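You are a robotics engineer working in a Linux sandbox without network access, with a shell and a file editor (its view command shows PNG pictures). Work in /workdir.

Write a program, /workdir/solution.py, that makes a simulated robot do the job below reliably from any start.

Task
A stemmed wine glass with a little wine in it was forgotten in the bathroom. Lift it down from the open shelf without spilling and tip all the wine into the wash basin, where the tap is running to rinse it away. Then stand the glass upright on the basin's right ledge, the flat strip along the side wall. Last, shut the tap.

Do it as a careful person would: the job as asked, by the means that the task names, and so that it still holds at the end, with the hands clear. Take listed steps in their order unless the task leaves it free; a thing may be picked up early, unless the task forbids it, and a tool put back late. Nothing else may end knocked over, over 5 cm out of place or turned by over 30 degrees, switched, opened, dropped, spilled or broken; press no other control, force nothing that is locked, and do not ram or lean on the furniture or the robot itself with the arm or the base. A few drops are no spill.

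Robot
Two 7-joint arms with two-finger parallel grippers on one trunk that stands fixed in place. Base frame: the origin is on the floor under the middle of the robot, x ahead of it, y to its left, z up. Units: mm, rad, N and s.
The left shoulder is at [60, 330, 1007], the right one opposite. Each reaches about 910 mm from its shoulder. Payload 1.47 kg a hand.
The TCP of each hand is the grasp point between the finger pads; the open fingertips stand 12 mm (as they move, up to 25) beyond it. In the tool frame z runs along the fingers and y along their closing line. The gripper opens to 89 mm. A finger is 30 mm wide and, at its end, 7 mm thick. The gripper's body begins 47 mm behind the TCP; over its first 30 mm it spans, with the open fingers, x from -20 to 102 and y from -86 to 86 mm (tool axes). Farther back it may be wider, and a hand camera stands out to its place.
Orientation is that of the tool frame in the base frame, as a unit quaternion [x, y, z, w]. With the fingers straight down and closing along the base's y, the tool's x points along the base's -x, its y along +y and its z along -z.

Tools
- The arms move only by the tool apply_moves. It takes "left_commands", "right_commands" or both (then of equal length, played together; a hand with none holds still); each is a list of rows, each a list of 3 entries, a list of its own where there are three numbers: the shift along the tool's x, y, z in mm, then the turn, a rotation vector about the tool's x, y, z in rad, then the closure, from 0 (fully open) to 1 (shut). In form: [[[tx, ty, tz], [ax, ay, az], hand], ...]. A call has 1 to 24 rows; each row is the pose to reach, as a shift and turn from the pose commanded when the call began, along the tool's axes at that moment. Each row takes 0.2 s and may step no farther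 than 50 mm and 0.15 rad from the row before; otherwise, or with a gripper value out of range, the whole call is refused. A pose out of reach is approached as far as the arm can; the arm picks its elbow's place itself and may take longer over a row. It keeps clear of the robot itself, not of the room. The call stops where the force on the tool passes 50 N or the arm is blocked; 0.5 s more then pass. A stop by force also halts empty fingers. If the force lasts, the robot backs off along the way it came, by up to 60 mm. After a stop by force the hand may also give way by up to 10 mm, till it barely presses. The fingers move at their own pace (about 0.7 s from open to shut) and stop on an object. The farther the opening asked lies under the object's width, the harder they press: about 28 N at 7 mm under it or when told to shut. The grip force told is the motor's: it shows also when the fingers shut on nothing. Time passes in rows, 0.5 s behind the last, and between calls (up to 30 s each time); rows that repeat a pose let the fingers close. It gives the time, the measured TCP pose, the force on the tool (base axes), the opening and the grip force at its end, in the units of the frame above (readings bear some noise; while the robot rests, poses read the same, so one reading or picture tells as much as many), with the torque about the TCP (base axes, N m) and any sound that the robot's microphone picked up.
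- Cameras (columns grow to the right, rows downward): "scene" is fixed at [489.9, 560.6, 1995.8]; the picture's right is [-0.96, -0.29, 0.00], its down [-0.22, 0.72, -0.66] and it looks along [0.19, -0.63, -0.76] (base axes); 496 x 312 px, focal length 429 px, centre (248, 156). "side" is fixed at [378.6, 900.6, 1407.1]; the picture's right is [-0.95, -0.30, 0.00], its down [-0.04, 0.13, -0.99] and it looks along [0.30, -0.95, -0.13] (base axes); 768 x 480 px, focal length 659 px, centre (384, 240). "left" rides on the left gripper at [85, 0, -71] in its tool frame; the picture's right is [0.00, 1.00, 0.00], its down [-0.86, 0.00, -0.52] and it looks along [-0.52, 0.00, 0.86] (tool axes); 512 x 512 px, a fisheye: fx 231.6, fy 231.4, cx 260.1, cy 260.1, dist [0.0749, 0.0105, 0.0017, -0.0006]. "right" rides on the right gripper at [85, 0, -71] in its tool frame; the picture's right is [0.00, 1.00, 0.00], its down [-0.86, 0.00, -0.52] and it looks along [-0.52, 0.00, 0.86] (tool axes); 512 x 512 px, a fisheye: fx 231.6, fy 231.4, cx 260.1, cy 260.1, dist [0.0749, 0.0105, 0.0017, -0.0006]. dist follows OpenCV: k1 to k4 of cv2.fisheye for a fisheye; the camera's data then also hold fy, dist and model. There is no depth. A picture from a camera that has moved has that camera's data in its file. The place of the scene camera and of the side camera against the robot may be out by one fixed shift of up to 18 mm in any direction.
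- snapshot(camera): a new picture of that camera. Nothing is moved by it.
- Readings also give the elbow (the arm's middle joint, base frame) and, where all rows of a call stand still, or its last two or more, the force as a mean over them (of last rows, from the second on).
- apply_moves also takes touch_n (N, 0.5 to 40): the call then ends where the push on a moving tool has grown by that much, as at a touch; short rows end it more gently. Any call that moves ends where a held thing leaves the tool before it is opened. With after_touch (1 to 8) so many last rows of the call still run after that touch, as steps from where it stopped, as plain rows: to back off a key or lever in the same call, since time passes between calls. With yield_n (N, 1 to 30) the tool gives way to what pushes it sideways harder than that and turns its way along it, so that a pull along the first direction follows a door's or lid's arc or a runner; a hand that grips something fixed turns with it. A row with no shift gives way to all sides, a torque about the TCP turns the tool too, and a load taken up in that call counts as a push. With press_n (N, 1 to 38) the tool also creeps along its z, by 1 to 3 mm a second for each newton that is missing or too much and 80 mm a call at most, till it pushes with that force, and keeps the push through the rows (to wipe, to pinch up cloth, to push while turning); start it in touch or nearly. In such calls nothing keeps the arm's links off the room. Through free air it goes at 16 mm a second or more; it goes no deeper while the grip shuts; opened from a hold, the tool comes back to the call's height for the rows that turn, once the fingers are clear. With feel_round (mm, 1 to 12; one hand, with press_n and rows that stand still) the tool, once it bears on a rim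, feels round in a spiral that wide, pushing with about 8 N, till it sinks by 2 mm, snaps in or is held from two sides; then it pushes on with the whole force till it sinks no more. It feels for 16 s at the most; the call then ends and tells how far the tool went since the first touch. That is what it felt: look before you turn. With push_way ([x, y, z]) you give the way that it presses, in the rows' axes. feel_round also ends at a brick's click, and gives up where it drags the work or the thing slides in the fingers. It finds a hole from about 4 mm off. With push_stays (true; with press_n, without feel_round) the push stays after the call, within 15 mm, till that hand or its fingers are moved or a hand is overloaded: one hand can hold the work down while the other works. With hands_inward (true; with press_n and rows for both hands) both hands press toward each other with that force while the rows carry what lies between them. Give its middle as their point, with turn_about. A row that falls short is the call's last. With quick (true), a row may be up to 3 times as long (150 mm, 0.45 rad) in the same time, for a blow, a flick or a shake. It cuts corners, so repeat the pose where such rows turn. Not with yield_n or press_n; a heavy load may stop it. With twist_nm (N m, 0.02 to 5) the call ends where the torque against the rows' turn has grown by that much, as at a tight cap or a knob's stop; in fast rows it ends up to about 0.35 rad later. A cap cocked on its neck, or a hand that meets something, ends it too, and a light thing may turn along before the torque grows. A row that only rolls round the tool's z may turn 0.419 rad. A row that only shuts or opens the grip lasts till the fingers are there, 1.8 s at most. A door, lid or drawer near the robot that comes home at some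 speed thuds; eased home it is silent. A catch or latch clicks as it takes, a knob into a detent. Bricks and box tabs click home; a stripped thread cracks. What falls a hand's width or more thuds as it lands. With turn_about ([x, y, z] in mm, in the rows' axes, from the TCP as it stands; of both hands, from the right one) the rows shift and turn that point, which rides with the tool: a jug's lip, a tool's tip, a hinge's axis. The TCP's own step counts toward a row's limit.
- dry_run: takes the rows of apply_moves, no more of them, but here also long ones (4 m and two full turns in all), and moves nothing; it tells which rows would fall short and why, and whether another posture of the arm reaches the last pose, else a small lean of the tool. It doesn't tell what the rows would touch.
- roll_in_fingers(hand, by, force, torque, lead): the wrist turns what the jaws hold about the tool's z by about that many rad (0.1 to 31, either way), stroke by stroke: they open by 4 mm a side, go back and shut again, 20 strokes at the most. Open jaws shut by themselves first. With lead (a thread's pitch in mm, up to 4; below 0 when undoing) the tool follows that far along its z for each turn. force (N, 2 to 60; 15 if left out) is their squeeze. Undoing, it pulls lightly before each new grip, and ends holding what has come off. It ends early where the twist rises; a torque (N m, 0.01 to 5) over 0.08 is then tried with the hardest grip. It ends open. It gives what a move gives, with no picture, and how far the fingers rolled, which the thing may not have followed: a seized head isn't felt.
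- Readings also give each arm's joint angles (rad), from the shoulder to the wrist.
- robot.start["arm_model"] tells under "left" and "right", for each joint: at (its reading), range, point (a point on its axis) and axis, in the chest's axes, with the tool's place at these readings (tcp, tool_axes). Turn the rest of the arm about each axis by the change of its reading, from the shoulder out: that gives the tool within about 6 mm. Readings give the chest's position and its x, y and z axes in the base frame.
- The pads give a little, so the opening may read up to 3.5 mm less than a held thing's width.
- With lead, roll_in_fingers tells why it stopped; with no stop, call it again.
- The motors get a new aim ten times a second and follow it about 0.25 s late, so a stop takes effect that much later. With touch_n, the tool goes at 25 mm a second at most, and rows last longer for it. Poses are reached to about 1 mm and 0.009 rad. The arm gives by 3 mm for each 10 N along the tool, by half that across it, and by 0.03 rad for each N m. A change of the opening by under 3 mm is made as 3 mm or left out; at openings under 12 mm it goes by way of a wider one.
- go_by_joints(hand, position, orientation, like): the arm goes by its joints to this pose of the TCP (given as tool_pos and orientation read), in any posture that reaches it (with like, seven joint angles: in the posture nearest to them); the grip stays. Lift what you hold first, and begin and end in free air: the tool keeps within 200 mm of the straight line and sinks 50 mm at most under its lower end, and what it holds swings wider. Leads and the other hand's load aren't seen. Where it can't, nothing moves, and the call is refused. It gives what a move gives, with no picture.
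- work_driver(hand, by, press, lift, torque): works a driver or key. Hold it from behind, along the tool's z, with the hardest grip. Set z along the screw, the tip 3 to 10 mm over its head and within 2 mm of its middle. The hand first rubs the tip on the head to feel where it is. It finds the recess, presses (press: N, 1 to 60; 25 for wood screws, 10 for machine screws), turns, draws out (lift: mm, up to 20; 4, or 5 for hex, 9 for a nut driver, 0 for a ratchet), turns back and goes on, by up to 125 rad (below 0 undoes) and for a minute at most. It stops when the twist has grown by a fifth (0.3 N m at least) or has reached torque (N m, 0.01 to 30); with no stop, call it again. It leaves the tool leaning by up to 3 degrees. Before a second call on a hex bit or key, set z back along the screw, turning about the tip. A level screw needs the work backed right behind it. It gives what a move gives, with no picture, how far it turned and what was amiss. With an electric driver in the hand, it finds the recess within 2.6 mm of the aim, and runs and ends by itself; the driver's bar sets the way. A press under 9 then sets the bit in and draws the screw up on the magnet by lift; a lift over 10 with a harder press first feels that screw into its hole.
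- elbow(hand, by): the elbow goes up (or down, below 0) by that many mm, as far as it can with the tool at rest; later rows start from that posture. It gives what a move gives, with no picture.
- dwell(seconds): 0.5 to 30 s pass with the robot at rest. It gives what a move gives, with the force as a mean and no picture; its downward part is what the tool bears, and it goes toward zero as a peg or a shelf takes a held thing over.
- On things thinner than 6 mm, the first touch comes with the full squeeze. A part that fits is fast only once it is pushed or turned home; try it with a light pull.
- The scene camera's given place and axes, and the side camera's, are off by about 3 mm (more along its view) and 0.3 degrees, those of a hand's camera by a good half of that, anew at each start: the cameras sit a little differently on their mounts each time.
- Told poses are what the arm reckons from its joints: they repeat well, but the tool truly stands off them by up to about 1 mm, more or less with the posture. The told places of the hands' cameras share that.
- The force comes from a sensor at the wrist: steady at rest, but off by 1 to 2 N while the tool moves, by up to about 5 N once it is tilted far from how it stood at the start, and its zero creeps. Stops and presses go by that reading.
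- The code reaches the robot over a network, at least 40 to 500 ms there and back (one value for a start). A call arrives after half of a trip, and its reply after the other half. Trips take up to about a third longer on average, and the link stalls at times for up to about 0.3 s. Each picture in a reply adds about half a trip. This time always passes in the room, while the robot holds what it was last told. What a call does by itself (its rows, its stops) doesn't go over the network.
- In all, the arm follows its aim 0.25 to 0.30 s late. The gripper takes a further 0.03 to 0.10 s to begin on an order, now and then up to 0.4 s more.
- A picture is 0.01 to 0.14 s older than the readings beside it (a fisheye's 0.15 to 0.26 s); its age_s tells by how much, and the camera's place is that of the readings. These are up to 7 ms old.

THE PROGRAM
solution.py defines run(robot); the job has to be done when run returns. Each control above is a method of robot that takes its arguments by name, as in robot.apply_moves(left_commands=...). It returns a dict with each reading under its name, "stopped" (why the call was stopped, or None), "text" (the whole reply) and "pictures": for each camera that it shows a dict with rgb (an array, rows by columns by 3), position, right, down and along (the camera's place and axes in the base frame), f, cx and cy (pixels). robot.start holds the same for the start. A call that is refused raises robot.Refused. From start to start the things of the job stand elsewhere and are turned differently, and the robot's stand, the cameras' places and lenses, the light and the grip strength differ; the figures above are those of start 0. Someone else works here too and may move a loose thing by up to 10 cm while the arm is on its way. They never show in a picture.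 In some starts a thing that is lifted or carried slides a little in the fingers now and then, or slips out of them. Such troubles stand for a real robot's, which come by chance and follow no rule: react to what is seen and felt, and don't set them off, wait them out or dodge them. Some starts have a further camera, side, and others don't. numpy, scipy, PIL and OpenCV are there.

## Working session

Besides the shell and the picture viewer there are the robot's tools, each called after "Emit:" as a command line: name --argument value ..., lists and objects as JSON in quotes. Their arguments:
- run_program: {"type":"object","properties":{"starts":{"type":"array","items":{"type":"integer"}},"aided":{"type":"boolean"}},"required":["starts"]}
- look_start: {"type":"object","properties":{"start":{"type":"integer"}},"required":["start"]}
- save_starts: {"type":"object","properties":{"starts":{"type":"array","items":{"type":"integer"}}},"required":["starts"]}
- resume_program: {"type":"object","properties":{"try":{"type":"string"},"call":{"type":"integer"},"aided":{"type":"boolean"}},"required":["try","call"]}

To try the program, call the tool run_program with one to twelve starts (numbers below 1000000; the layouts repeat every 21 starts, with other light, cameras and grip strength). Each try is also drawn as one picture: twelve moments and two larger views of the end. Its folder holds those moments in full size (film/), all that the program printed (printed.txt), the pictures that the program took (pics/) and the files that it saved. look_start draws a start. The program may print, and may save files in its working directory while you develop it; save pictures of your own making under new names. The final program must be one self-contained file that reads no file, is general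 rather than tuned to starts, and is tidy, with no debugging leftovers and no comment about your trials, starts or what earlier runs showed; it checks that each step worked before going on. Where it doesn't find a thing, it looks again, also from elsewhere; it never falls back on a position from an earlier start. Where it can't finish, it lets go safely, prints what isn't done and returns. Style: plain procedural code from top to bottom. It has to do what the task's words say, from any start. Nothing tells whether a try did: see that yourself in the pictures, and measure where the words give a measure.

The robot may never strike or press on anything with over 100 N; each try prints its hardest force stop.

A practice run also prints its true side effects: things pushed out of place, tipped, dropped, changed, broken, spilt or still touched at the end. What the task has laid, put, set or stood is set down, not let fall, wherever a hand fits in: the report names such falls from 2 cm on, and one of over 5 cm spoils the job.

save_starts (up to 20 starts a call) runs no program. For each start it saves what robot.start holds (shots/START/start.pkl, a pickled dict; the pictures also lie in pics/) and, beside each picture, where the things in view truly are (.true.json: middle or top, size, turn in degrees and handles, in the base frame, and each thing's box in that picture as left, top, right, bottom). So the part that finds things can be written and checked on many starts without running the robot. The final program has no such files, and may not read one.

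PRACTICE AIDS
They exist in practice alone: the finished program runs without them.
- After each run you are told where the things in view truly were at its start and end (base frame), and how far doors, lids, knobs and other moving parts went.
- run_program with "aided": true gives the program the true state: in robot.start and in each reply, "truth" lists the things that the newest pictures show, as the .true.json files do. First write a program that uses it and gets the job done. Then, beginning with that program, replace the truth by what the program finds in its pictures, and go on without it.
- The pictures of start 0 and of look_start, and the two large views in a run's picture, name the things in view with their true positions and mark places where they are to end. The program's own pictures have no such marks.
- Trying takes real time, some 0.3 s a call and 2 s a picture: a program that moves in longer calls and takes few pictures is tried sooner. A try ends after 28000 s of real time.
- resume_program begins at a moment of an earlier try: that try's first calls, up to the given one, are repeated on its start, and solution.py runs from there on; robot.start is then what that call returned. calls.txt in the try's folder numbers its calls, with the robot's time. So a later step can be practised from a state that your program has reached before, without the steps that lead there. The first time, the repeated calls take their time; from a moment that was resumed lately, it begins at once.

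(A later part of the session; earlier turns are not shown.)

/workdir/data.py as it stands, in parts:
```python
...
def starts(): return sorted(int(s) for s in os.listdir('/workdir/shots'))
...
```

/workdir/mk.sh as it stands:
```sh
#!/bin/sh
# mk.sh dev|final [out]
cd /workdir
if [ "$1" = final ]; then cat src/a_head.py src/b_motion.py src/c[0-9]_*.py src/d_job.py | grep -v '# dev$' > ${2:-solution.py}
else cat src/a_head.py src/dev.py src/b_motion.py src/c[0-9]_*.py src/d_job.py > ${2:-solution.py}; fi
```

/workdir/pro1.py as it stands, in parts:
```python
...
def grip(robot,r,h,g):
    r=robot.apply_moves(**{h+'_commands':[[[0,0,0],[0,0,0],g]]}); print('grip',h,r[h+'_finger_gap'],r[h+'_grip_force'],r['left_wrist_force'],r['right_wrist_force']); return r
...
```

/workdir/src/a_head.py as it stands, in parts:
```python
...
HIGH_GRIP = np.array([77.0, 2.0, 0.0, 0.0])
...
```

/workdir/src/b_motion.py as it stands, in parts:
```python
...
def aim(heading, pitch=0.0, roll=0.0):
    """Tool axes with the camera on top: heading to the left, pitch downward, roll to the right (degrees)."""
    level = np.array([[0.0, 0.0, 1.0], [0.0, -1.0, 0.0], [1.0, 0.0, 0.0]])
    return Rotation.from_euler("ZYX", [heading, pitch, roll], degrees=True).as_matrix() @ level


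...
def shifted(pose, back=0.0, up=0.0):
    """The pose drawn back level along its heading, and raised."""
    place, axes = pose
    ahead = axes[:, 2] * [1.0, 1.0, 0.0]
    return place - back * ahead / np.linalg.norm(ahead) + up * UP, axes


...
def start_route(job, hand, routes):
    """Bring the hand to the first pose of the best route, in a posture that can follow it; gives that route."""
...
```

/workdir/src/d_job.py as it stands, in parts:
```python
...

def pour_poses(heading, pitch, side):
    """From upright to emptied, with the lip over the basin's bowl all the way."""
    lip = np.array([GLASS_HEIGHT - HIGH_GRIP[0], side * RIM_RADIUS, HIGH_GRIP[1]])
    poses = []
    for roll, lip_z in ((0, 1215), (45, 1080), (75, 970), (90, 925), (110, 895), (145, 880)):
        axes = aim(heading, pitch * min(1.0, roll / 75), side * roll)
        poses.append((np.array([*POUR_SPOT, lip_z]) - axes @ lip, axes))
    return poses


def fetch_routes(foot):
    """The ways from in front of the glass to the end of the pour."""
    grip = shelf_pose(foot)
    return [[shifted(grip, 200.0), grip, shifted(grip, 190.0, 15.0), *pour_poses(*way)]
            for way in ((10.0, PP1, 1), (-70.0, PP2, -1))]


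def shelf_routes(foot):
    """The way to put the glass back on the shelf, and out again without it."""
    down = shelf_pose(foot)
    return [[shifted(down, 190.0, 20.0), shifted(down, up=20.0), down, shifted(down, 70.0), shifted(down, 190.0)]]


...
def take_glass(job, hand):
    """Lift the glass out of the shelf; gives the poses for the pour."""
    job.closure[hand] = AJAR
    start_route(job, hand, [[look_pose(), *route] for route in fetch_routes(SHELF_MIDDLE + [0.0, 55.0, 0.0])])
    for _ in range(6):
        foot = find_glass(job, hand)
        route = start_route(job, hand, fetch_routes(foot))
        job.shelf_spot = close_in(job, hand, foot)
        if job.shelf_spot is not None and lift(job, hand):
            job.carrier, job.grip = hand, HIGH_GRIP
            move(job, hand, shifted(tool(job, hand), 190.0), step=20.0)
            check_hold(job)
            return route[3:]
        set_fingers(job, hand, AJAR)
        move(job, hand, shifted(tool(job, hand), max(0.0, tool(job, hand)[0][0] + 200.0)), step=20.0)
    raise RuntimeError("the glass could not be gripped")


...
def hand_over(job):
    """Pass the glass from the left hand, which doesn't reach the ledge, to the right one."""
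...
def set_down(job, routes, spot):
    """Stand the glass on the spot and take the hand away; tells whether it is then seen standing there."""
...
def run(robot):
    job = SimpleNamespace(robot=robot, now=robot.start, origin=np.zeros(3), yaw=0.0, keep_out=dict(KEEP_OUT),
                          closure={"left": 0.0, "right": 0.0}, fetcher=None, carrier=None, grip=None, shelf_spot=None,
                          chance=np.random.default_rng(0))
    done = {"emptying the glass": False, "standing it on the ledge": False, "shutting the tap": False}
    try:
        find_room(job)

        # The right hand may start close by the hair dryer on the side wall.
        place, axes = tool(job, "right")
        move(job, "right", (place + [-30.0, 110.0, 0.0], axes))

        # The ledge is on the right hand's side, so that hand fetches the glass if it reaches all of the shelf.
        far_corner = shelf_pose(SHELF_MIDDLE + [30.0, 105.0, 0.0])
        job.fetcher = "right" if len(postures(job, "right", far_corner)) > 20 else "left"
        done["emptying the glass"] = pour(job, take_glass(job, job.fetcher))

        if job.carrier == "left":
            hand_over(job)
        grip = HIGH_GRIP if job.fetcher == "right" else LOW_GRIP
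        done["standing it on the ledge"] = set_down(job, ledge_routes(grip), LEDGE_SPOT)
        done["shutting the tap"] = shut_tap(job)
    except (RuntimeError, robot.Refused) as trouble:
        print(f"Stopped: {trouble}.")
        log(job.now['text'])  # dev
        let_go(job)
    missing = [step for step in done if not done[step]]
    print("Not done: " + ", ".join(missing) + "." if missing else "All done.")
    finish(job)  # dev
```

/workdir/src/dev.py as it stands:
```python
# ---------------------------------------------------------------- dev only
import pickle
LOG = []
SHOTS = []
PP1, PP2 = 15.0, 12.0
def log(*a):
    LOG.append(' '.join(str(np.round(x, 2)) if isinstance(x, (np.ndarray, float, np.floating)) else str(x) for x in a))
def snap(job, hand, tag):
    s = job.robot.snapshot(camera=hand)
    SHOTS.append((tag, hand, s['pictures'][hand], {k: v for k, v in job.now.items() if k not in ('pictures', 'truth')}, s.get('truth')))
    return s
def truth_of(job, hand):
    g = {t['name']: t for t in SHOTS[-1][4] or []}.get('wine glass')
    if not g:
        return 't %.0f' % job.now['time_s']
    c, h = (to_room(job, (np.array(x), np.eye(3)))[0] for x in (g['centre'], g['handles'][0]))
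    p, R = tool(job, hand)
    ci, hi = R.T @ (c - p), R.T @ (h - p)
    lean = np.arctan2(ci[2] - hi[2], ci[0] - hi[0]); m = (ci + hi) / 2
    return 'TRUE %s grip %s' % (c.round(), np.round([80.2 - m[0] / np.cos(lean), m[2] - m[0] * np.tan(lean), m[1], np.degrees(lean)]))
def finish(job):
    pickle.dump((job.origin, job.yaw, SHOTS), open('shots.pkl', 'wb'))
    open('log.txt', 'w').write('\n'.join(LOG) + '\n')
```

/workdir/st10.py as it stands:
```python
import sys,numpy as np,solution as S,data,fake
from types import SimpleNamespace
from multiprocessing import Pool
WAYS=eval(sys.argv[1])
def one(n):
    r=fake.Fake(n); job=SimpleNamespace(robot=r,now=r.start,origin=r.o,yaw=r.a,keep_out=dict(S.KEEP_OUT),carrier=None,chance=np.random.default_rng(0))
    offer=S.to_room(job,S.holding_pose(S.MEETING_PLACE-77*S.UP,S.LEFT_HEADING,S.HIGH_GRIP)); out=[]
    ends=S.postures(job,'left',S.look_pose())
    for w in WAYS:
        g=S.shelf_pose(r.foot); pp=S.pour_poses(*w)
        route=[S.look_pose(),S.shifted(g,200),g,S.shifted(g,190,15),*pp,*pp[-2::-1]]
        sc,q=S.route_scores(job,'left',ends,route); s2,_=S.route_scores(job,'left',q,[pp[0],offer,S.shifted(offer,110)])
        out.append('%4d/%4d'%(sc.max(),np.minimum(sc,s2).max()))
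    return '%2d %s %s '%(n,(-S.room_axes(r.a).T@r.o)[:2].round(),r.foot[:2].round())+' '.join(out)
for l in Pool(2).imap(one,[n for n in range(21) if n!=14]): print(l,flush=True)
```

Emit:
run_program --starts '[1008,1009,1010,1022]'

```text
start 1008: the program ran to its end; ended at 166 s after 83 calls; force stops 0; side effects: none; picture: runs/010_start1008/film.png
truly, at the start (base frame, mm): wine glass middle [856.0, 224.0, 1313.0], turned -78.0 degrees; wash basin middle [670.0, -123.0, 780.0], turned -90.0 degrees; basin's right ledge top [670.0, -438.0, 838.0], turned -90.0 degrees; basin tap middle [805.0, -134.0, 1000.0], turned to 12.0 degrees (shut 0.0, open 25.0); hair dryer cord middle [453.0, -509.0, 1115.0]; hair dryer plug middle [588.0, -487.0, 1245.0], turned -180.0 degrees; sensor soap dispenser middle [476.0, 330.0, 933.0], turned -90.0 degrees; make-up mirror head middle [622.0, 430.0, 1048.0], turned to 0.0 degrees (shut 0.0, open 25.0); hair dryer middle [344.0, -594.0, 1425.0], turned -90.0 degrees; toothbrush beaker middle [511.0, -465.0, 1538.0], turned -90.0 degrees; toothbrush middle [510.0, -465.0, 1584.0], turned -90.0 degrees; toothbrush beaker middle [575.0, -465.0, 1538.0], turned -90.0 degrees; make-up sponge middle [424.0, 513.0, 857.0]; toothbrush middle [574.0, -465.0, 1584.0], turned -90.0 degrees
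truly, at the end (base frame, mm): wine glass middle [652.0, -443.0, 940.0], turned 71.0 degrees; wash basin middle [670.0, -123.0, 780.0], turned -90.0 degrees; basin's right ledge top [670.0, -438.0, 838.0], turned -90.0 degrees; basin tap middle [802.0, -134.0, 995.0], turned to -0.0 degrees (shut 0.0, open 25.0); basin temperature ring middle [810.0, -134.0, 973.0], turned to 0.0 degrees (shut 0.0, open 90.0); foam hand wash pump middle [817.0, -197.0, 1003.0], slid to -0.0 (shut 0.0, open 12.0); lens case right lid middle [830.0, 14.0, 1225.0], turned to -0.0 degrees (shut 0.0, open 120.0); contact lens case middle [830.0, 30.0, 1216.0], turned -90.0 degrees; cleansing puff middle [881.0, -29.0, 1049.0]; lens case left lid middle [830.0, 46.0, 1225.0], turned to -0.0 degrees (shut 0.0, open 120.0); hair roller middle [877.0, 12.0, 1026.0], turned -90.0 degrees; foam hand wash bottle middle [825.0, -202.0, 910.0], turned -125.0 degrees; hair clip jaw middle [872.0, -266.0, 1019.0], turned to -0.0 degrees (shut 0.0, open 18.0); hair clip middle [872.0, -269.0, 1025.0], turned 0.0 degrees; make-up mirror head middle [622.0, 430.0, 1048.0], turned to 0.0 degrees (shut 0.0, open 25.0); hair clip jaw middle [872.0, -301.0, 1030.0], turned to -0.0 degrees (shut 0.0, open 18.0)
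truly, parts that move: basin tap turns from 0 (shut) to 25 (open) degrees: 12 at the start, -0 to 12 on the way, -0 at the end; make-up mirror head turns from 0 (shut) to 25 (open) degrees: 0 at the start, 0 to 0 on the way, 0 at the end; lens case left lid turns from 0 (shut) to 120 (open) degrees: -0 at the start, -0 to -0 on the way, -0 at the end; lens case right lid turns from 0 (shut) to 120 (open) degrees: -0 at the start, -0 to -0 on the way, -0 at the end; basin temperature ring turns from 0 (shut) to 90 (open) degrees: 0 at the start, 0 to 0 on the way, 0 at the end; foam hand wash pump slides from 0 (shut) to 12 (open) mm: -0 at the start, -0 to -0 on the way, -0 at the end; hair clip jaw turns from 0 (shut) to 18 (open) degrees: -0 at the start, -0 to -0 on the way, -0 at the end; hair clip jaw turns from 0 (shut) to 18 (open) degrees: -0 at the start, -0 to -0 on the way, -0 at the end
All done.

start 1009: the program ran to its end; ended at 156 s after 82 calls; force stops 0; side effects: none; picture: runs/010_start1009/film.png
truly, at the start (base frame, mm): wine glass middle [853.0, 233.0, 1313.0], turned 92.0 degrees; wash basin middle [670.0, -23.0, 780.0], turned -90.0 degrees; basin's right ledge top [670.0, -338.0, 838.0], turned -90.0 degrees; basin tap middle [805.0, -34.0, 1000.0], turned to 12.0 degrees (shut 0.0, open 25.0); hair dryer cord middle [453.0, -409.0, 1115.0]; hair dryer plug middle [588.0, -387.0, 1245.0], turned -180.0 degrees; hair dryer middle [344.0, -494.0, 1425.0], turned -90.0 degrees; sensor soap dispenser middle [476.0, 430.0, 933.0], turned -90.0 degrees; toothbrush beaker middle [511.0, -365.0, 1538.0], turned -90.0 degrees; toothbrush middle [510.0, -365.0, 1584.0], turned -90.0 degrees; toothbrush beaker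 middle [575.0, -365.0, 1538.0], turned -90.0 degrees; make-up mirror head middle [622.0, 530.0, 1048.0], turned to 0.0 degrees (shut 0.0, open 25.0); toothbrush middle [574.0, -365.0, 1584.0], turned -90.0 degrees; comb middle [328.0, -594.0, 1560.0], turned -90.0 degrees; sponge middle [560.0, 285.0, 854.0]; toothbrush beaker middle [653.0, -365.0, 1538.0], turned -90.0 degrees
truly, at the end (base frame, mm): wine glass middle [651.0, -340.0, 940.0], turned -79.0 degrees; wash basin middle [670.0, -23.0, 780.0], turned -90.0 degrees; basin's right ledge top [670.0, -338.0, 838.0], turned -90.0 degrees; basin tap middle [802.0, -34.0, 995.0], turned to -0.0 degrees (shut 0.0, open 25.0); basin temperature ring middle [810.0, -34.0, 973.0], turned to 0.0 degrees (shut 0.0, open 90.0); foam hand wash pump middle [817.0, -97.0, 1003.0], slid to -0.0 (shut 0.0, open 12.0); lens case right lid middle [830.0, 114.0, 1225.0], turned to -0.0 degrees (shut 0.0, open 120.0); contact lens case middle [830.0, 130.0, 1216.0], turned -90.0 degrees; cleansing puff middle [881.0, 71.0, 1049.0]; lens case left lid middle [830.0, 146.0, 1225.0], turned to -0.0 degrees (shut 0.0, open 120.0); hair roller middle [877.0, 112.0, 1026.0], turned -90.0 degrees; foam hand wash bottle middle [825.0, -102.0, 910.0], turned -125.0 degrees; hair clip jaw middle [872.0, -166.0, 1019.0], turned to -0.0 degrees (shut 0.0, open 18.0); hair clip middle [872.0, -169.0, 1025.0], turned 0.0 degrees; hair clip jaw middle [872.0, -201.0, 1030.0], turned to -0.0 degrees (shut 0.0, open 18.0); hair clip middle [881.0, -186.0, 1019.0], turned 0.0 degrees
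truly, parts that move: basin tap turns from 0 (shut) to 25 (open) degrees: 12 at the start, -0 to 12 on the way, -0 at the end; make-up mirror head turns from 0 (shut) to 25 (open) degrees: 0 at the start, 0 to 0 on the way, 0 at the end; lens case left lid turns from 0 (shut) to 120 (open) degrees: -0 at the start, -0 to -0 on the way, -0 at the end; lens case right lid turns from 0 (shut) to 120 (open) degrees: -0 at the start, -0 to -0 on the way, -0 at the end; basin temperature ring turns from 0 (shut) to 90 (open) degrees: 0 at the start, 0 to 0 on the way, 0 at the end; foam hand wash pump slides from 0 (shut) to 12 (open) mm: -0 at the start, -0 to -0 on the way, -0 at the end; hair clip jaw turns from 0 (shut) to 18 (open) degrees: -0 at the start, -0 to -0 on the way, -0 at the end; hair clip jaw turns from 0 (shut) to 18 (open) degrees: -0 at the start, -0 to -0 on the way, -0 at the end
All done.

start 1010: the program ran to its end; ended at 179 s after 79 calls; force stops 0; side effects: none; picture: runs/010_start1010/film.png
truly, at the start (base frame, mm): wine glass middle [899.0, 279.0, 1313.0], turned -63.0 degrees; wash basin middle [720.0, 27.0, 780.0], turned -90.0 degrees; basin's right ledge top [720.0, -288.0, 838.0], turned -90.0 degrees; basin tap middle [855.0, 16.0, 1000.0], turned to 12.0 degrees (shut 0.0, open 25.0); hair dryer cord middle [503.0, -359.0, 1115.0]; hair dryer middle [394.0, -444.0, 1425.0], turned -90.0 degrees; hair dryer plug middle [638.0, -337.0, 1245.0], turned -180.0 degrees; toothbrush beaker middle [561.0, -315.0, 1538.0], turned -90.0 degrees; sensor soap dispenser middle [526.0, 480.0, 933.0], turned -90.0 degrees; comb middle [378.0, -544.0, 1560.0], turned -90.0 degrees; toothbrush middle [560.0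, -315.0, 1584.0], turned -90.0 degrees; toothbrush beaker middle [625.0, -315.0, 1538.0], turned -90.0 degrees; toothbrush middle [624.0, -315.0, 1584.0], turned -90.0 degrees
truly, at the end (base frame, mm): wine glass middle [697.0, -288.0, 940.0], turned 117.0 degrees; wash basin middle [720.0, 27.0, 780.0], turned -90.0 degrees; basin's right ledge top [720.0, -288.0, 838.0], turned -90.0 degrees; basin tap middle [852.0, 16.0, 995.0], turned to -0.0 degrees (shut 0.0, open 25.0); basin temperature ring middle [860.0, 16.0, 973.0], turned to 0.0 degrees (shut 0.0, open 90.0); foam hand wash pump middle [867.0, -47.0, 1003.0], slid to -0.0 (shut 0.0, open 12.0); lens case right lid middle [880.0, 164.0, 1225.0], turned to -0.0 degrees (shut 0.0, open 120.0); contact lens case middle [880.0, 180.0, 1216.0], turned -90.0 degrees; cleansing puff middle [931.0, 121.0, 1049.0]; lens case left lid middle [880.0, 196.0, 1225.0], turned to -0.0 degrees (shut 0.0, open 120.0); hair roller middle [927.0, 162.0, 1026.0], turned -90.0 degrees; foam hand wash bottle middle [875.0, -52.0, 910.0], turned -125.0 degrees; hair clip jaw middle [922.0, -116.0, 1019.0], turned to -0.0 degrees (shut 0.0, open 18.0); hair clip middle [922.0, -119.0, 1025.0], turned 0.0 degrees; hair clip jaw middle [922.0, -151.0, 1030.0], turned to -0.0 degrees (shut 0.0, open 18.0); hair clip middle [931.0, -136.0, 1019.0], turned 0.0 degrees
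truly, parts that move: basin tap turns from 0 (shut) to 25 (open) degrees: 12 at the start, -0 to 12 on the way, -0 at the end; basin temperature ring turns from 0 (shut) to 90 (open) degrees: 0 at the start, 0 to 0 on the way, 0 at the end; foam hand wash pump slides from 0 (shut) to 12 (open) mm: -0 at the start, -0 to -0 on the way, -0 at the end; lens case right lid turns from 0 (shut) to 120 (open) degrees: -0 at the start, -0 to -0 on the way, -0 at the end; lens case left lid turns from 0 (shut) to 120 (open) degrees: -0 at the start, -0 to -0 on the way, -0 at the end; make-up mirror head turns from 0 (shut) to 25 (open) degrees: 0 at the start, 0 to 0 on the way, 0 at the end; fluted glass door turns from 0 (shut) to 88 (open) degrees: 0 at the start, 0 to 0 on the way, 0 at the end; hair clip jaw turns from 0 (shut) to 18 (open) degrees: -0 at the start, -0 to -0 on the way, -0 at the end
All done.

start 1022: the program ran to its end; ended at 108 s after 56 calls; force stops 0; side effects: none; picture: runs/010_start1022/film.png
truly, at the start (base frame, mm): wine glass middle [699.0, -572.0, 1313.0], turned 103.0 degrees; wash basin middle [387.0, -632.0, 780.0], turned -135.0 degrees; basin's right ledge top [164.0, -854.0, 838.0], turned -135.0 degrees; basin tap middle [475.0, -735.0, 1000.0], turned to 12.0 degrees (shut 0.0, open 25.0); hair dryer plug middle [71.0, -831.0, 1245.0], turned 135.0 degrees; hair dryer cord middle [-40.0, -751.0, 1115.0]; sliding mirror middle [367.0, -804.0, 1492.0], slid to 0.0 (shut 0.0, open 310.0); furry headband middle [311.0, -931.0, 1009.0], turned -135.0 degrees; toothbrush beaker middle [78.0, -806.0, 1538.0], turned -135.0 degrees; toothbrush beaker middle [133.0, -861.0, 1538.0], turned -135.0 degrees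; toothbrush beaker middle [33.0, -761.0, 1538.0], turned -135.0 degrees; foam hand wash pump middle [439.0, -788.0, 1003.0], slid to -0.0 (shut 0.0, open 12.0); hair clip middle [402.0, -902.0, 1038.0], turned -45.0 degrees; hair clip middle [426.0, -878.0, 1025.0], turned -45.0 degrees; toothbrush middle [77.0, -805.0, 1584.0], turned -135.0 degrees; toothbrush middle [32.0, -760.0, 1584.0], turned -135.0 degrees
truly, at the end (base frame, mm): wine glass middle [152.0, -831.0, 940.0], turned 29.0 degrees; wash basin middle [387.0, -632.0, 780.0], turned -135.0 degrees; basin's right ledge top [164.0, -854.0, 838.0], turned -135.0 degrees; basin tap middle [472.0, -733.0, 995.0], turned to -0.0 degrees (shut 0.0, open 25.0); basin temperature ring middle [478.0, -738.0, 973.0], turned to 0.0 degrees (shut 0.0, open 90.0); foam hand wash pump middle [439.0, -788.0, 1003.0], slid to -0.0 (shut 0.0, open 12.0); lens case right lid middle [597.0, -648.0, 1225.0], turned to -0.0 degrees (shut 0.0, open 120.0); contact lens case middle [608.0, -636.0, 1216.0], turned -135.0 degrees; cleansing puff middle [602.0, -715.0, 1049.0]; lens case left lid middle [619.0, -625.0, 1225.0], turned to -0.0 degrees (shut 0.0, open 120.0); hair roller middle [629.0, -682.0, 1026.0], turned -135.0 degrees; foam hand wash bottle middle [441.0, -797.0, 910.0], turned -170.0 degrees; hair clip jaw middle [428.0, -876.0, 1019.0], turned to -0.0 degrees (shut 0.0, open 18.0); hair clip middle [426.0, -878.0, 1025.0], turned -45.0 degrees; hair clip jaw middle [404.0, -900.0, 1030.0], turned to -0.0 degrees (shut 0.0, open 18.0); hair clip middle [421.0, -896.0, 1019.0], turned -45.0 degrees
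truly, parts that move: basin tap turns from 0 (shut) to 25 (open) degrees: 12 at the start, -0 to 12 on the way, -0 at the end; sliding mirror slides from 0 (shut) to 310 (open) mm: 0 at the start, 0 to 0 on the way, 0 at the end; foam hand wash pump slides from 0 (shut) to 12 (open) mm: -0 at the start, -0 to -0 on the way, -0 at the end; lens case right lid turns from 0 (shut) to 120 (open) degrees: -0 at the start, -0 to -0 on the way, -0 at the end; basin temperature ring turns from 0 (shut) to 90 (open) degrees: 0 at the start, 0 to 0 on the way, 0 at the end; lens case left lid turns from 0 (shut) to 120 (open) degrees: -0 at the start, -0 to -0 on the way, -0 at the end; make-up mirror head turns from 0 (shut) to 25 (open) degrees: 0 at the start, 0 to 0 on the way, 0 at the end; fluted glass door turns from 0 (shut) to 88 (open) degrees: 0 at the start, 0 to 0 on the way, 0 at the end
All done.
```

```bash
cd /workdir; for s in 1008 1010 1022; do echo == $s; cut -c1-130 runs/010_start$s/log.txt; done
```

```text
== 1008
room [ 829.3 -135.     0. ] 0.06 0.69
swing 0 travel 8.5
plan left here [-1872.  -950.] best 112 [ 1.09 -0.42 -0.5   2.12 -1.98  0.68  1.84]
leg [-0.06  0.03  0.01  0.    0.03 -0.03 -0.03] [-11.  -6.   5.] 10.0
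leg [-0.08  0.03  0.02  0.01  0.04 -0.05 -0.02] [-11.  -8.   4.] 11.8
leg [-0.09  0.03  0.03 -0.    0.06 -0.05 -0.02] [-11. -12.   5.] 13.5
leg [ 0.01 -0.   -0.    0.   -0.    0.01  0.01] [ 2.  1. -0.] 15.3
leg [ 0.02 -0.   -0.01 -0.    0.    0.01 -0.01] [ 2.  1. -0.] 17.1
leg [-0.04  0.01  0.03 -0.    0.   -0.01  0.01] [-2. -4.  1.] 18.8
route left [  113. -1783.] t 18.8
standing [  19.18  358.96 1211.  ] 0.82 t 22
route left [   68. -1724.] t 22.3
standing [  22.55  358.25 1211.  ] 0.77 t 28
standing [  23.91  358.32 1211.  ] 0.82 t 33
standing [  24.26  358.46 1211.  ] 0.74 t 37
standing [  25.73  358.11 1211.  ] 0.6 t 41
lifted 7.2 27.7
grip [80.42  7.33 -0.44 -0.37] 0.6 t 76
wine 0.08
swing 14 travel 14.9
plan left here [-1240.] best 90 [ 0.55 -0.11 -0.63  1.83  1.5   1.64 -1.75]
leg [-0.08 -0.01  0.09  0.   -0.02  0.01  0.01] [2. 3. 0.] 85.3
leg [-0.1   0.02  0.05  0.    0.06 -0.03 -0.02] [-3. -5.  1.] 87.2
leg [ 0.02 -0.01  0.02 -0.01 -0.04  0.02  0.01] [ 2.  0. -1.] 89.7
leg [-0.01  0.    0.    0.01  0.01 -0.01 -0.  ] [-1. -1.  0.] 91.6
leg [ 0.01 -0.02  0.01  0.   -0.03 -0.01  0.01] [-0.  3. -2.] 94.3
leg [-0.01 -0.    0.01  0.   -0.   -0.   -0.  ] [-1.  0.  0.] 97.2
route left [105.] t 97.2
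swing 0 travel 7.8
plan right here [-42. -22.] best 88 [ 1.3  -0.74 -0.35  2.38 -1.58  0.39  1.4 ]
leg [-0.03  0.01  0.01 -0.    0.02 -0.01 -0.02] [-4.  3.  1.] 104.3
leg [-0.05  0.01  0.02  0.    0.02 -0.01 -0.02] [-5.  6.  2.] 106.1
leg [-0.06  0.01  0.03  0.    0.04 -0.03 -0.02] [-7.  7.  2.] 107.7
leg [-0.07  0.01  0.03  0.    0.04 -0.04 -0.02] [-9.  8.  2.] 109.4
leg [-0.07  0.01  0.03  0.01  0.03 -0.05 -0.01] [-10.   6.   3.] 111.2
leg [-0.06  0.02  0.04 -0.    0.02 -0.04  0.01] [-9.  7.  3.] 112.9
route right [94. 83.] t 112.9
grip [82.51 11.2   1.04 -0.31] 0.53 t 117
grip [82.03 10.93  0.9  -0.23] 0.56 t 121
both 7.5 7.2 [-0.1, -0.4, 0.0]
route right [66. 60.] t 128.7
grip [43.39  6.63 -0.14 -9.28] 0.54 t 136
lower 1.15 stopped in row 13 (right hand): the force on the tool changed by as much as was asked; the commanded pose now lies on t
lower 0.95 stopped in row 3 (right hand): the force on the tool changed by as much as was asked; the commanded pose now lies on th
standing [-175.89 -307.38  838.  ] 0.38 t 150
route right [-53.  67.] t 152.9
tap 12.24 [-0.56  0.03 -0.5 ]
== 1010
room [879.7   14.85   0.  ] -0.14 0.65
swing 0 travel 9.4
plan left here [ -44. -167.] best 108 [ 1.71  1.06 -2.1   2.08  2.22  0.59 -1.31]
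leg [-0.03  0.03  0.02 -0.01  0.02  0.01 -0.02] [-2. -7.  2.] 10.4
leg [-0.12 -0.04  0.15  0.   -0.04 -0.02  0.03] [ 2. 10.  1.] 12.1
leg [-0.   -0.05  0.03  0.   -0.05 -0.04  0.02] [ 1. 11.  7.] 13.8
leg [ 0.01 -0.02  0.01  0.   -0.01 -0.02 -0.01] [-1.  4.  4.] 15.6
leg [ 0.12 -0.19  0.02 -0.04  0.01 -0.16 -0.18] [-21.  34.  42.] 17.4
route left [ 72. 107.] t 17.4
standing [   8.54  267.28 1211.  ] 0.71 t 22
route left [ 72. 101.] t 21.9
standing [   9.51  266.91 1211.  ] 0.71 t 27
standing [  14.45  266.46 1211.  ] 0.68 t 32
standing [  17.39  265.82 1211.  ] 0.59 t 37
standing [  19.7  265.4 1211. ] 0.59 t 41
lifted 7.2 27.8
grip [ 7.939e+01  2.180e+00 -2.600e-01  1.000e-02] 0.52 t 80
wine -0.03
route left [84.] t 80.0
swing 0 travel 11.0
plan right here [-46.  -8.] best 49 [ 0.11 -0.65  0.39  2.12 -2.17 -0.32  2.38]
leg [-0.    0.    0.   -0.01  0.    0.01 -0.  ] [1. 1. 0.] 91.1
leg [ 0.02  0.   -0.01 -0.   -0.01  0.01  0.  ] [ 1. -2.  0.] 93.1
leg [-0.02 -0.    0.02  0.    0.02 -0.01 -0.  ] [-2.  3. -1.] 95.2
leg [-0.01 -0.    0.   -0.   -0.01 -0.    0.01] [-1.  1.  0.] 97.2
leg [ 0.04 -0.   -0.02  0.03  0.07  0.02 -0.09] [ 2. -5.  1.] 99.2
leg [ 0.01  0.01 -0.   -0.01 -0.04  0.    0.04] [ 2. -2.  1.] 101.5
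swing 0 travel 3.0
plan right here [   49. -9079.] best 63 [-0.58 -0.95  0.61  2.21 -1.5  -0.83  2.  ]
route right [   49. -9079.] t 101.5
grip [ 7.739e+01 -7.300e-01 -2.160e+00  3.000e-02] 0.53 t 110
grip [ 7.735e+01 -6.000e-02 -1.000e+00  1.500e-01] 0.59 t 115
both 7.6 7.2 [-0.1, 0.7, -0.3]
swing 20 travel 2.9
plan right here [   51. -9095.] best 70 [-1.44 -0.87  1.63  1.99 -1.26  0.22  2.23]
leg [ 0.03  0.07  0.03  0.01 -0.    0.06 -0.05] [  3. -15.   9.] 133.5
leg [ 0.    0.01  0.    0.    0.    0.01 -0.01] [-0. -3.  2.] 135.6
leg [ 0.   -0.03 -0.02  0.    0.04 -0.02 -0.02] [-1.  5. -6.] 138.1
route right [70. 51.] t 138.1
grip [ 4.170e+01  1.053e+01 -2.000e-02 -1.008e+01] 0.47 t 144
lower -3.34 stopped in row 15 (right hand): the force on the tool changed by as much as was asked; the commanded pose now lies on 
lower -3.34 stopped in row 3 (right hand): the force on the tool changed by as much as was asked; the commanded pose now lies on t
standing [-179.88 -304.76  838.  ] 0.4 t 160
route right [-31.  67.] t 163.4
tap 9.98 [-0.88  0.84 -0.9 ]
== 1022
room [ 490.78 -750.86    0.  ] -45.09 0.73
route right [-44.  57.] t 2.2
standing [  20.74  274.17 1211.  ] 0.71 t 12
route right [-43.  69.] t 11.6
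standing [  19.5   273.96 1211.  ] 0.7 t 16
standing [  20.08  274.11 1211.  ] 0.61 t 21
standing [  21.33  273.51 1211.  ] 0.57 t 25
standing [  21.01  273.31 1211.  ] 0.63 t 28
lifted 7.0 28.4
grip [78.27  7.31  0.34 -1.01] 0.67 t 63
wine -0.01
swing 1 travel 3.7
plan right here [-193. -119.] best 59 [-1.06 -0.36  0.46  2.68 -1.6   1.32  2.37]
leg [ 0.01  0.01 -0.   -0.   -0.01  0.01  0.01] [-2. -3.  2.] 72.7
leg [ 0.01  0.01 -0.01 -0.   -0.01  0.01  0.  ] [-1. -3.  2.] 74.0
leg [ 0.04  0.01 -0.03  0.   -0.01  0.01  0.  ] [-2. -3.  0.] 75.2
route right [-15.  59.] t 75.2
grip [81.06 11.55  0.61 -3.28] 0.53 t 80
lower 0.47 stopped in row 13 (right hand): the force on the tool changed by as much as was asked; the commanded pose now lies on t
lower 0.47 stopped in row 3 (right hand): the force on the tool changed by as much as was asked; the commanded pose now lies on th
standing [-182.02 -298.82  838.  ] 0.4 t 92
route right [44. 69.] t 94.5
tap 13.77 [-0.04  0.52 -0.4 ]
```

View /workdir/runs/010_start1008/film.png

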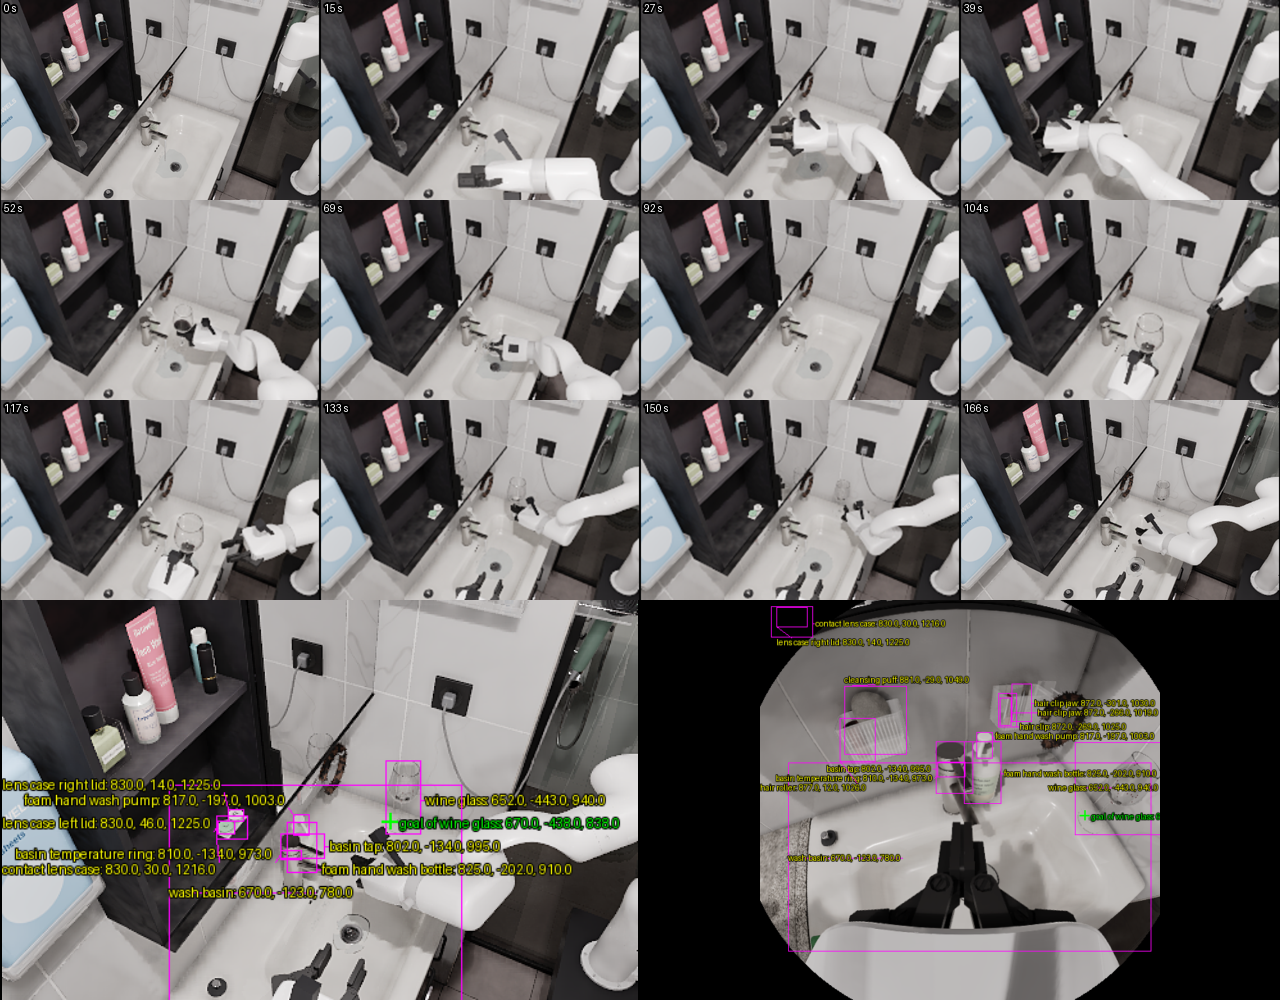

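```bash
cd /workdir; export OMP_NUM_THREADS=1
python3 st10.py "[(10,15,1),(10,5,1),(10,0,1),(-70,12,-1),(-70,5,-1),(-70,0,-1)]"; sed -e "s/'left'/'right'/g" -e 's/\[n for n in range(21) if n!=14\]/[14]/' st10.py > st10r.py; python3 st10r.py "[(10,15,1),(10,5,1),(10,0,1),(-70,12,-1),(-70,5,-1),(-70,0,-1)]"
```

```text
 0 [-830.  134.] [ 26. 358.]  120/  61  120/  62  120/  61   33/  33   33/  33   33/  33
 1 [-830.   34.] [ 23. 267.]  115/  45  115/  43  115/  42   94/  88   94/  88   94/  94
 2 [-880.  -16.] [ 19. 263.]   87/  43   73/  39   73/  39   98/  98   98/  98   98/  98
 3 [-830.   84.] [ -5. 299.]  132/  55  132/  55  132/  55   96/  87   96/  87   96/  95
 4 [-880.  -16.] [  8. 315.]  102/  66  102/  66  102/  66  115/ 115  115/ 115  115/ 115
 5 [-830.   84.] [  7. 309.]  129/  53  129/  53  129/  53   74/  74   74/  74   74/  74
 6 [-830.   84.] [ -1. 293.]  132/  50  132/  50  132/  50   91/  91   91/  91   91/  91
 7 [-830.  134.] [ -3. 311.]  127/  67  127/  66  127/  67   54/  54   54/  54   54/  54
 8 [-830.   84.] [ 16. 315.]  127/  49  127/  49  127/  49   74/  74   74/  74   74/  74
 9 [-830.   34.] [-11. 320.]  144/  75  144/  75  144/  75   83/  83   83/  83   83/  83
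10 [-830.  134.] [ 24. 324.]  124/  54  124/  55  124/  55   55/  55   58/  58   58/  58
11 [-830.  134.] [ 10. 306.]  120/  59  120/  59  120/  59   64/  64   64/  64   64/  64
12 [-830.  134.] [ 22. 314.]  120/  58  120/  58  120/  58   59/  59   59/  59   59/  59
13 [-830.   84.] [ -4. 288.]  135/  52  135/  52  135/  52   87/  87   87/  87   87/  87
15 [-830.   84.] [  0. 359.]  145/  68  145/  68  145/  68   48/  48   50/  50   50/  50
16 [-880.  -16.] [  2. 303.]   96/  61   96/  61   94/  61  118/ 118  118/ 118  118/ 118
17 [-830.  134.] [ 23. 297.]  112/  44  112/  44  112/  44   82/  82   82/  82   82/  82
18 [-830.  134.] [ 29. 331.]  120/  58  120/  58  120/  58   53/  53   53/  53   53/  53
19 [-830.   84.] [ 27. 308.]  116/  49  116/  50  116/  49   78/  78   78/  78   78/  78
20 [-830.  134.] [ -1. 355.]  148/  66  148/  66  148/  66   30/  30   30/  30   30/  30
14 [-880.  184.] [ 19. 274.]   10/-25456  -16/-24752  -67/-24997  119/-26548  119/-26563  119/-26579
```

```bash
cd /workdir; export OMP_NUM_THREADS=1; python3 - <<'E'
p='src/d_job.py'; s=open(p).read()
s=s.replace('''def pour_poses(heading, pitch, side):
    """From upright to emptied, with the lip over the basin's bowl all the way."""''','''def pour_poses(heading, side):
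    """From upright to emptied by rolling the level hand, with the lip over the basin's bowl all the way."""''')
s=s.replace("aim(heading, pitch * min(1.0, roll / 75), side * roll)","aim(heading, 0.0, side * roll)")
s=s.replace("""    return [[shifted(grip, 200.0), grip, shifted(grip, 190.0, 15.0), *pour_poses(*way)]
            for way in ((10.0, PP1, 1), (-70.0, PP2, -1))]""","""    return [[shifted(grip, 200.0), grip, shifted(grip, 190.0, 15.0), *pour_poses(heading, side)]
            for heading, side in ((10.0, 1), (-70.0, -1))]""")
s=s.replace("""        if job.carrier == "left":
            hand_over(job)
""","""        # A stem that has slid up in the fingers leaves too little room under them; it is gripped anew.
        job.grip = job.grip - [FORCE_REGRIP, 0, 0, 0]  # dev
        if job.grip[0] < HIGH_GRIP[0] - 11.0 and job.fetcher == "left":
            set_down(job, shelf_routes(job.shelf_spot), job.shelf_spot)
            take_glass(job, "left")
        if job.fetcher == "left":
            hand_over(job)
""")
s=s.replace("""        route = start_route(job, hand, fetch_routes(foot))
""","""        foot = foot + (FORCE_MOVE.pop() if FORCE_MOVE else 0)  # dev
        route = start_route(job, hand, fetch_routes(foot))
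""")
open(p,'w').write(s)
p='src/dev.py'; s=open(p).read()
s=s.replace("PP1, PP2 = 15.0, 12.0","FORCE_REGRIP, FORCE_MOVE = 20.0, [np.array([0, -90.0, 0])]")
open(p,'w').write(s)
E
./mk.sh dev; python3 fake.py 3 2 14 0
```

```text
3 20s <106> l0:106 l0:115 l0:97 tilt2 <75> l0:75 l0:123 l0:115 tilt6 <105> l0:106 <80> r0:95 r0:56 r0:74 | All done.
2 24s <108> l1:108 l1:75 l1:91 tilt2 <51> l0:51 l1:104 l1:91 l0:63 <36> <59> r0:59 tilt20 <70> r0:70 r1:67 | All done.
14 9s <100> r1:102 r1:91 tilt2 <58> r1:59 r1:69 | All done.
0 18s <111> l0:116 l0:62 <23> l0:23 l0:74 l0:62 tilt12 <77> l0:89 <82> r0:97 r0:58 r1:67 | All done.
```

Emit:
run_program --starts '[26,34]' --aided true

```text
start 26: the program ran to its end; ended at 255 s after 125 calls; force stops 0; side effects: none; picture: runs/011_start26/film.png
truly, at the start (base frame, mm): wine glass middle [837.0, 225.0, 1313.0], turned -125.0 degrees; wash basin middle [670.0, -73.0, 780.0], turned -90.0 degrees; basin's right ledge top [670.0, -388.0, 838.0], turned -90.0 degrees; basin tap middle [805.0, -84.0, 1000.0], turned to 12.0 degrees (shut 0.0, open 25.0); hair dryer cord middle [453.0, -459.0, 1115.0]; hair dryer plug middle [588.0, -437.0, 1245.0], turned -180.0 degrees; hair dryer middle [344.0, -544.0, 1425.0], turned -90.0 degrees; sensor soap dispenser middle [476.0, 380.0, 933.0], turned -90.0 degrees; toothbrush beaker middle [511.0, -415.0, 1538.0], turned -90.0 degrees; make-up mirror head middle [622.0, 480.0, 1048.0], turned to 0.0 degrees (shut 0.0, open 25.0); toothbrush middle [510.0, -415.0, 1584.0], turned -90.0 degrees; toothbrush beaker middle [575.0, -415.0, 1538.0], turned -90.0 degrees; toothbrush middle [574.0, -415.0, 1584.0], turned -90.0 degrees; make-up sponge middle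 [424.0, 563.0, 857.0]
truly, at the end (base frame, mm): wine glass middle [650.0, -387.0, 940.0], turned 33.0 degrees; wash basin middle [670.0, -73.0, 780.0], turned -90.0 degrees; basin's right ledge top [670.0, -388.0, 838.0], turned -90.0 degrees; basin tap middle [802.0, -84.0, 995.0], turned to -0.0 degrees (shut 0.0, open 25.0); foam hand wash pump middle [817.0, -147.0, 1003.0], slid to -0.0 (shut 0.0, open 12.0); basin temperature ring middle [810.0, -84.0, 973.0], turned to 0.0 degrees (shut 0.0, open 90.0); foam hand wash bottle middle [825.0, -152.0, 910.0], turned -125.0 degrees; hair clip jaw middle [872.0, -216.0, 1019.0], turned to -0.0 degrees (shut 0.0, open 18.0); hair clip middle [872.0, -219.0, 1025.0], turned 0.0 degrees; hair clip jaw middle [872.0, -251.0, 1030.0], turned to -0.0 degrees (shut 0.0, open 18.0); hair clip middle [872.0, -253.0, 1038.0], turned 0.0 degrees; hair clip middle [881.0, -236.0, 1019.0], turned 0.0 degrees; cleansing puff middle [881.0, 21.0, 1049.0]; lens case right lid middle [830.0, 64.0, 1225.0], turned to -0.0 degrees (shut 0.0, open 120.0); contact lens case middle [830.0, 80.0, 1216.0], turned -90.0 degrees; furry headband middle [828.0, -339.0, 1009.0], turned -90.0 degrees
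truly, parts that move: basin tap turns from 0 (shut) to 25 (open) degrees: 12 at the start, -0 to 12 on the way, -0 at the end; make-up mirror head turns from 0 (shut) to 25 (open) degrees: 0 at the start, 0 to 0 on the way, 0 at the end; lens case left lid turns from 0 (shut) to 120 (open) degrees: -0 at the start, -0 to -0 on the way, -0 at the end; lens case right lid turns from 0 (shut) to 120 (open) degrees: -0 at the start, -0 to -0 on the way, -0 at the end; basin temperature ring turns from 0 (shut) to 90 (open) degrees: 0 at the start, 0 to 0 on the way, 0 at the end; foam hand wash pump slides from 0 (shut) to 12 (open) mm: -0 at the start, -0 to -0 on the way, -0 at the end; hair clip jaw turns from 0 (shut) to 18 (open) degrees: -0 at the start, -0 to -0 on the way, -0 at the end; hair clip jaw turns from 0 (shut) to 18 (open) degrees: -0 at the start, -0 to -0 on the way, -0 at the end
All done.

start 34: the program ran to its end; ended at 238 s after 128 calls; force stops 0; side effects: none; picture: runs/011_start34/film.png
truly, at the start (base frame, mm): wine glass middle [826.0, 204.0, 1313.0], turned 111.0 degrees; wash basin middle [670.0, -73.0, 780.0], turned -90.0 degrees; basin's right ledge top [670.0, -388.0, 838.0], turned -90.0 degrees; basin tap middle [805.0, -84.0, 1000.0], turned to 12.0 degrees (shut 0.0, open 25.0); hair dryer cord middle [453.0, -459.0, 1115.0]; hair dryer plug middle [588.0, -437.0, 1245.0], turned -180.0 degrees; hair dryer middle [344.0, -544.0, 1425.0], turned -90.0 degrees; sensor soap dispenser middle [476.0, 380.0, 933.0], turned -90.0 degrees; toothbrush beaker middle [511.0, -415.0, 1538.0], turned -90.0 degrees; make-up mirror head middle [622.0, 480.0, 1048.0], turned to 0.0 degrees (shut 0.0, open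 25.0); toothbrush middle [510.0, -415.0, 1584.0], turned -90.0 degrees; toothbrush beaker middle [575.0, -415.0, 1538.0], turned -90.0 degrees; toothbrush middle [574.0, -415.0, 1584.0], turned -90.0 degrees; make-up sponge middle [424.0, 563.0, 857.0]
truly, at the end (base frame, mm): wine glass middle [652.0, -392.0, 940.0], turned -74.0 degrees; wash basin middle [670.0, -73.0, 780.0], turned -90.0 degrees; basin's right ledge top [670.0, -388.0, 838.0], turned -90.0 degrees; basin tap middle [802.0, -84.0, 995.0], turned to -0.0 degrees (shut 0.0, open 25.0); foam hand wash pump middle [817.0, -147.0, 1003.0], slid to -0.0 (shut 0.0, open 12.0); basin temperature ring middle [810.0, -84.0, 973.0], turned to 0.0 degrees (shut 0.0, open 90.0); hair clip jaw middle [872.0, -216.0, 1019.0], turned to -0.0 degrees (shut 0.0, open 18.0); foam hand wash bottle middle [825.0, -152.0, 910.0], turned -125.0 degrees; hair clip middle [872.0, -219.0, 1025.0], turned 0.0 degrees; hair clip jaw middle [872.0, -251.0, 1030.0], turned to -0.0 degrees (shut 0.0, open 18.0); hair clip middle [872.0, -253.0, 1038.0], turned 0.0 degrees; hair clip middle [881.0, -236.0, 1019.0], turned 0.0 degrees; cleansing puff middle [881.0, 21.0, 1049.0]; lens case right lid middle [830.0, 64.0, 1225.0], turned to -0.0 degrees (shut 0.0, open 120.0); contact lens case middle [830.0, 80.0, 1216.0], turned -90.0 degrees; furry headband middle [828.0, -339.0, 1009.0], turned -90.0 degrees
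truly, parts that move: basin tap turns from 0 (shut) to 25 (open) degrees: 12 at the start, -0 to 12 on the way, -0 at the end; make-up mirror head turns from 0 (shut) to 25 (open) degrees: 0 at the start, 0 to 0 on the way, 0 at the end; lens case left lid turns from 0 (shut) to 120 (open) degrees: -0 at the start, -0 to -0 on the way, -0 at the end; lens case right lid turns from 0 (shut) to 120 (open) degrees: -0 at the start, -0 to -0 on the way, -0 at the end; basin temperature ring turns from 0 (shut) to 90 (open) degrees: 0 at the start, 0 to 0 on the way, 0 at the end; foam hand wash pump slides from 0 (shut) to 12 (open) mm: -0 at the start, -0 to -0 on the way, -0 at the end; vanity door turns from 0 (shut) to 100 (open) degrees: 0 at the start, 0 to 0 on the way, 0 at the end; hair clip jaw turns from 0 (shut) to 18 (open) degrees: -0 at the start, -0 to -0 on the way, -0 at the end
All done.
```

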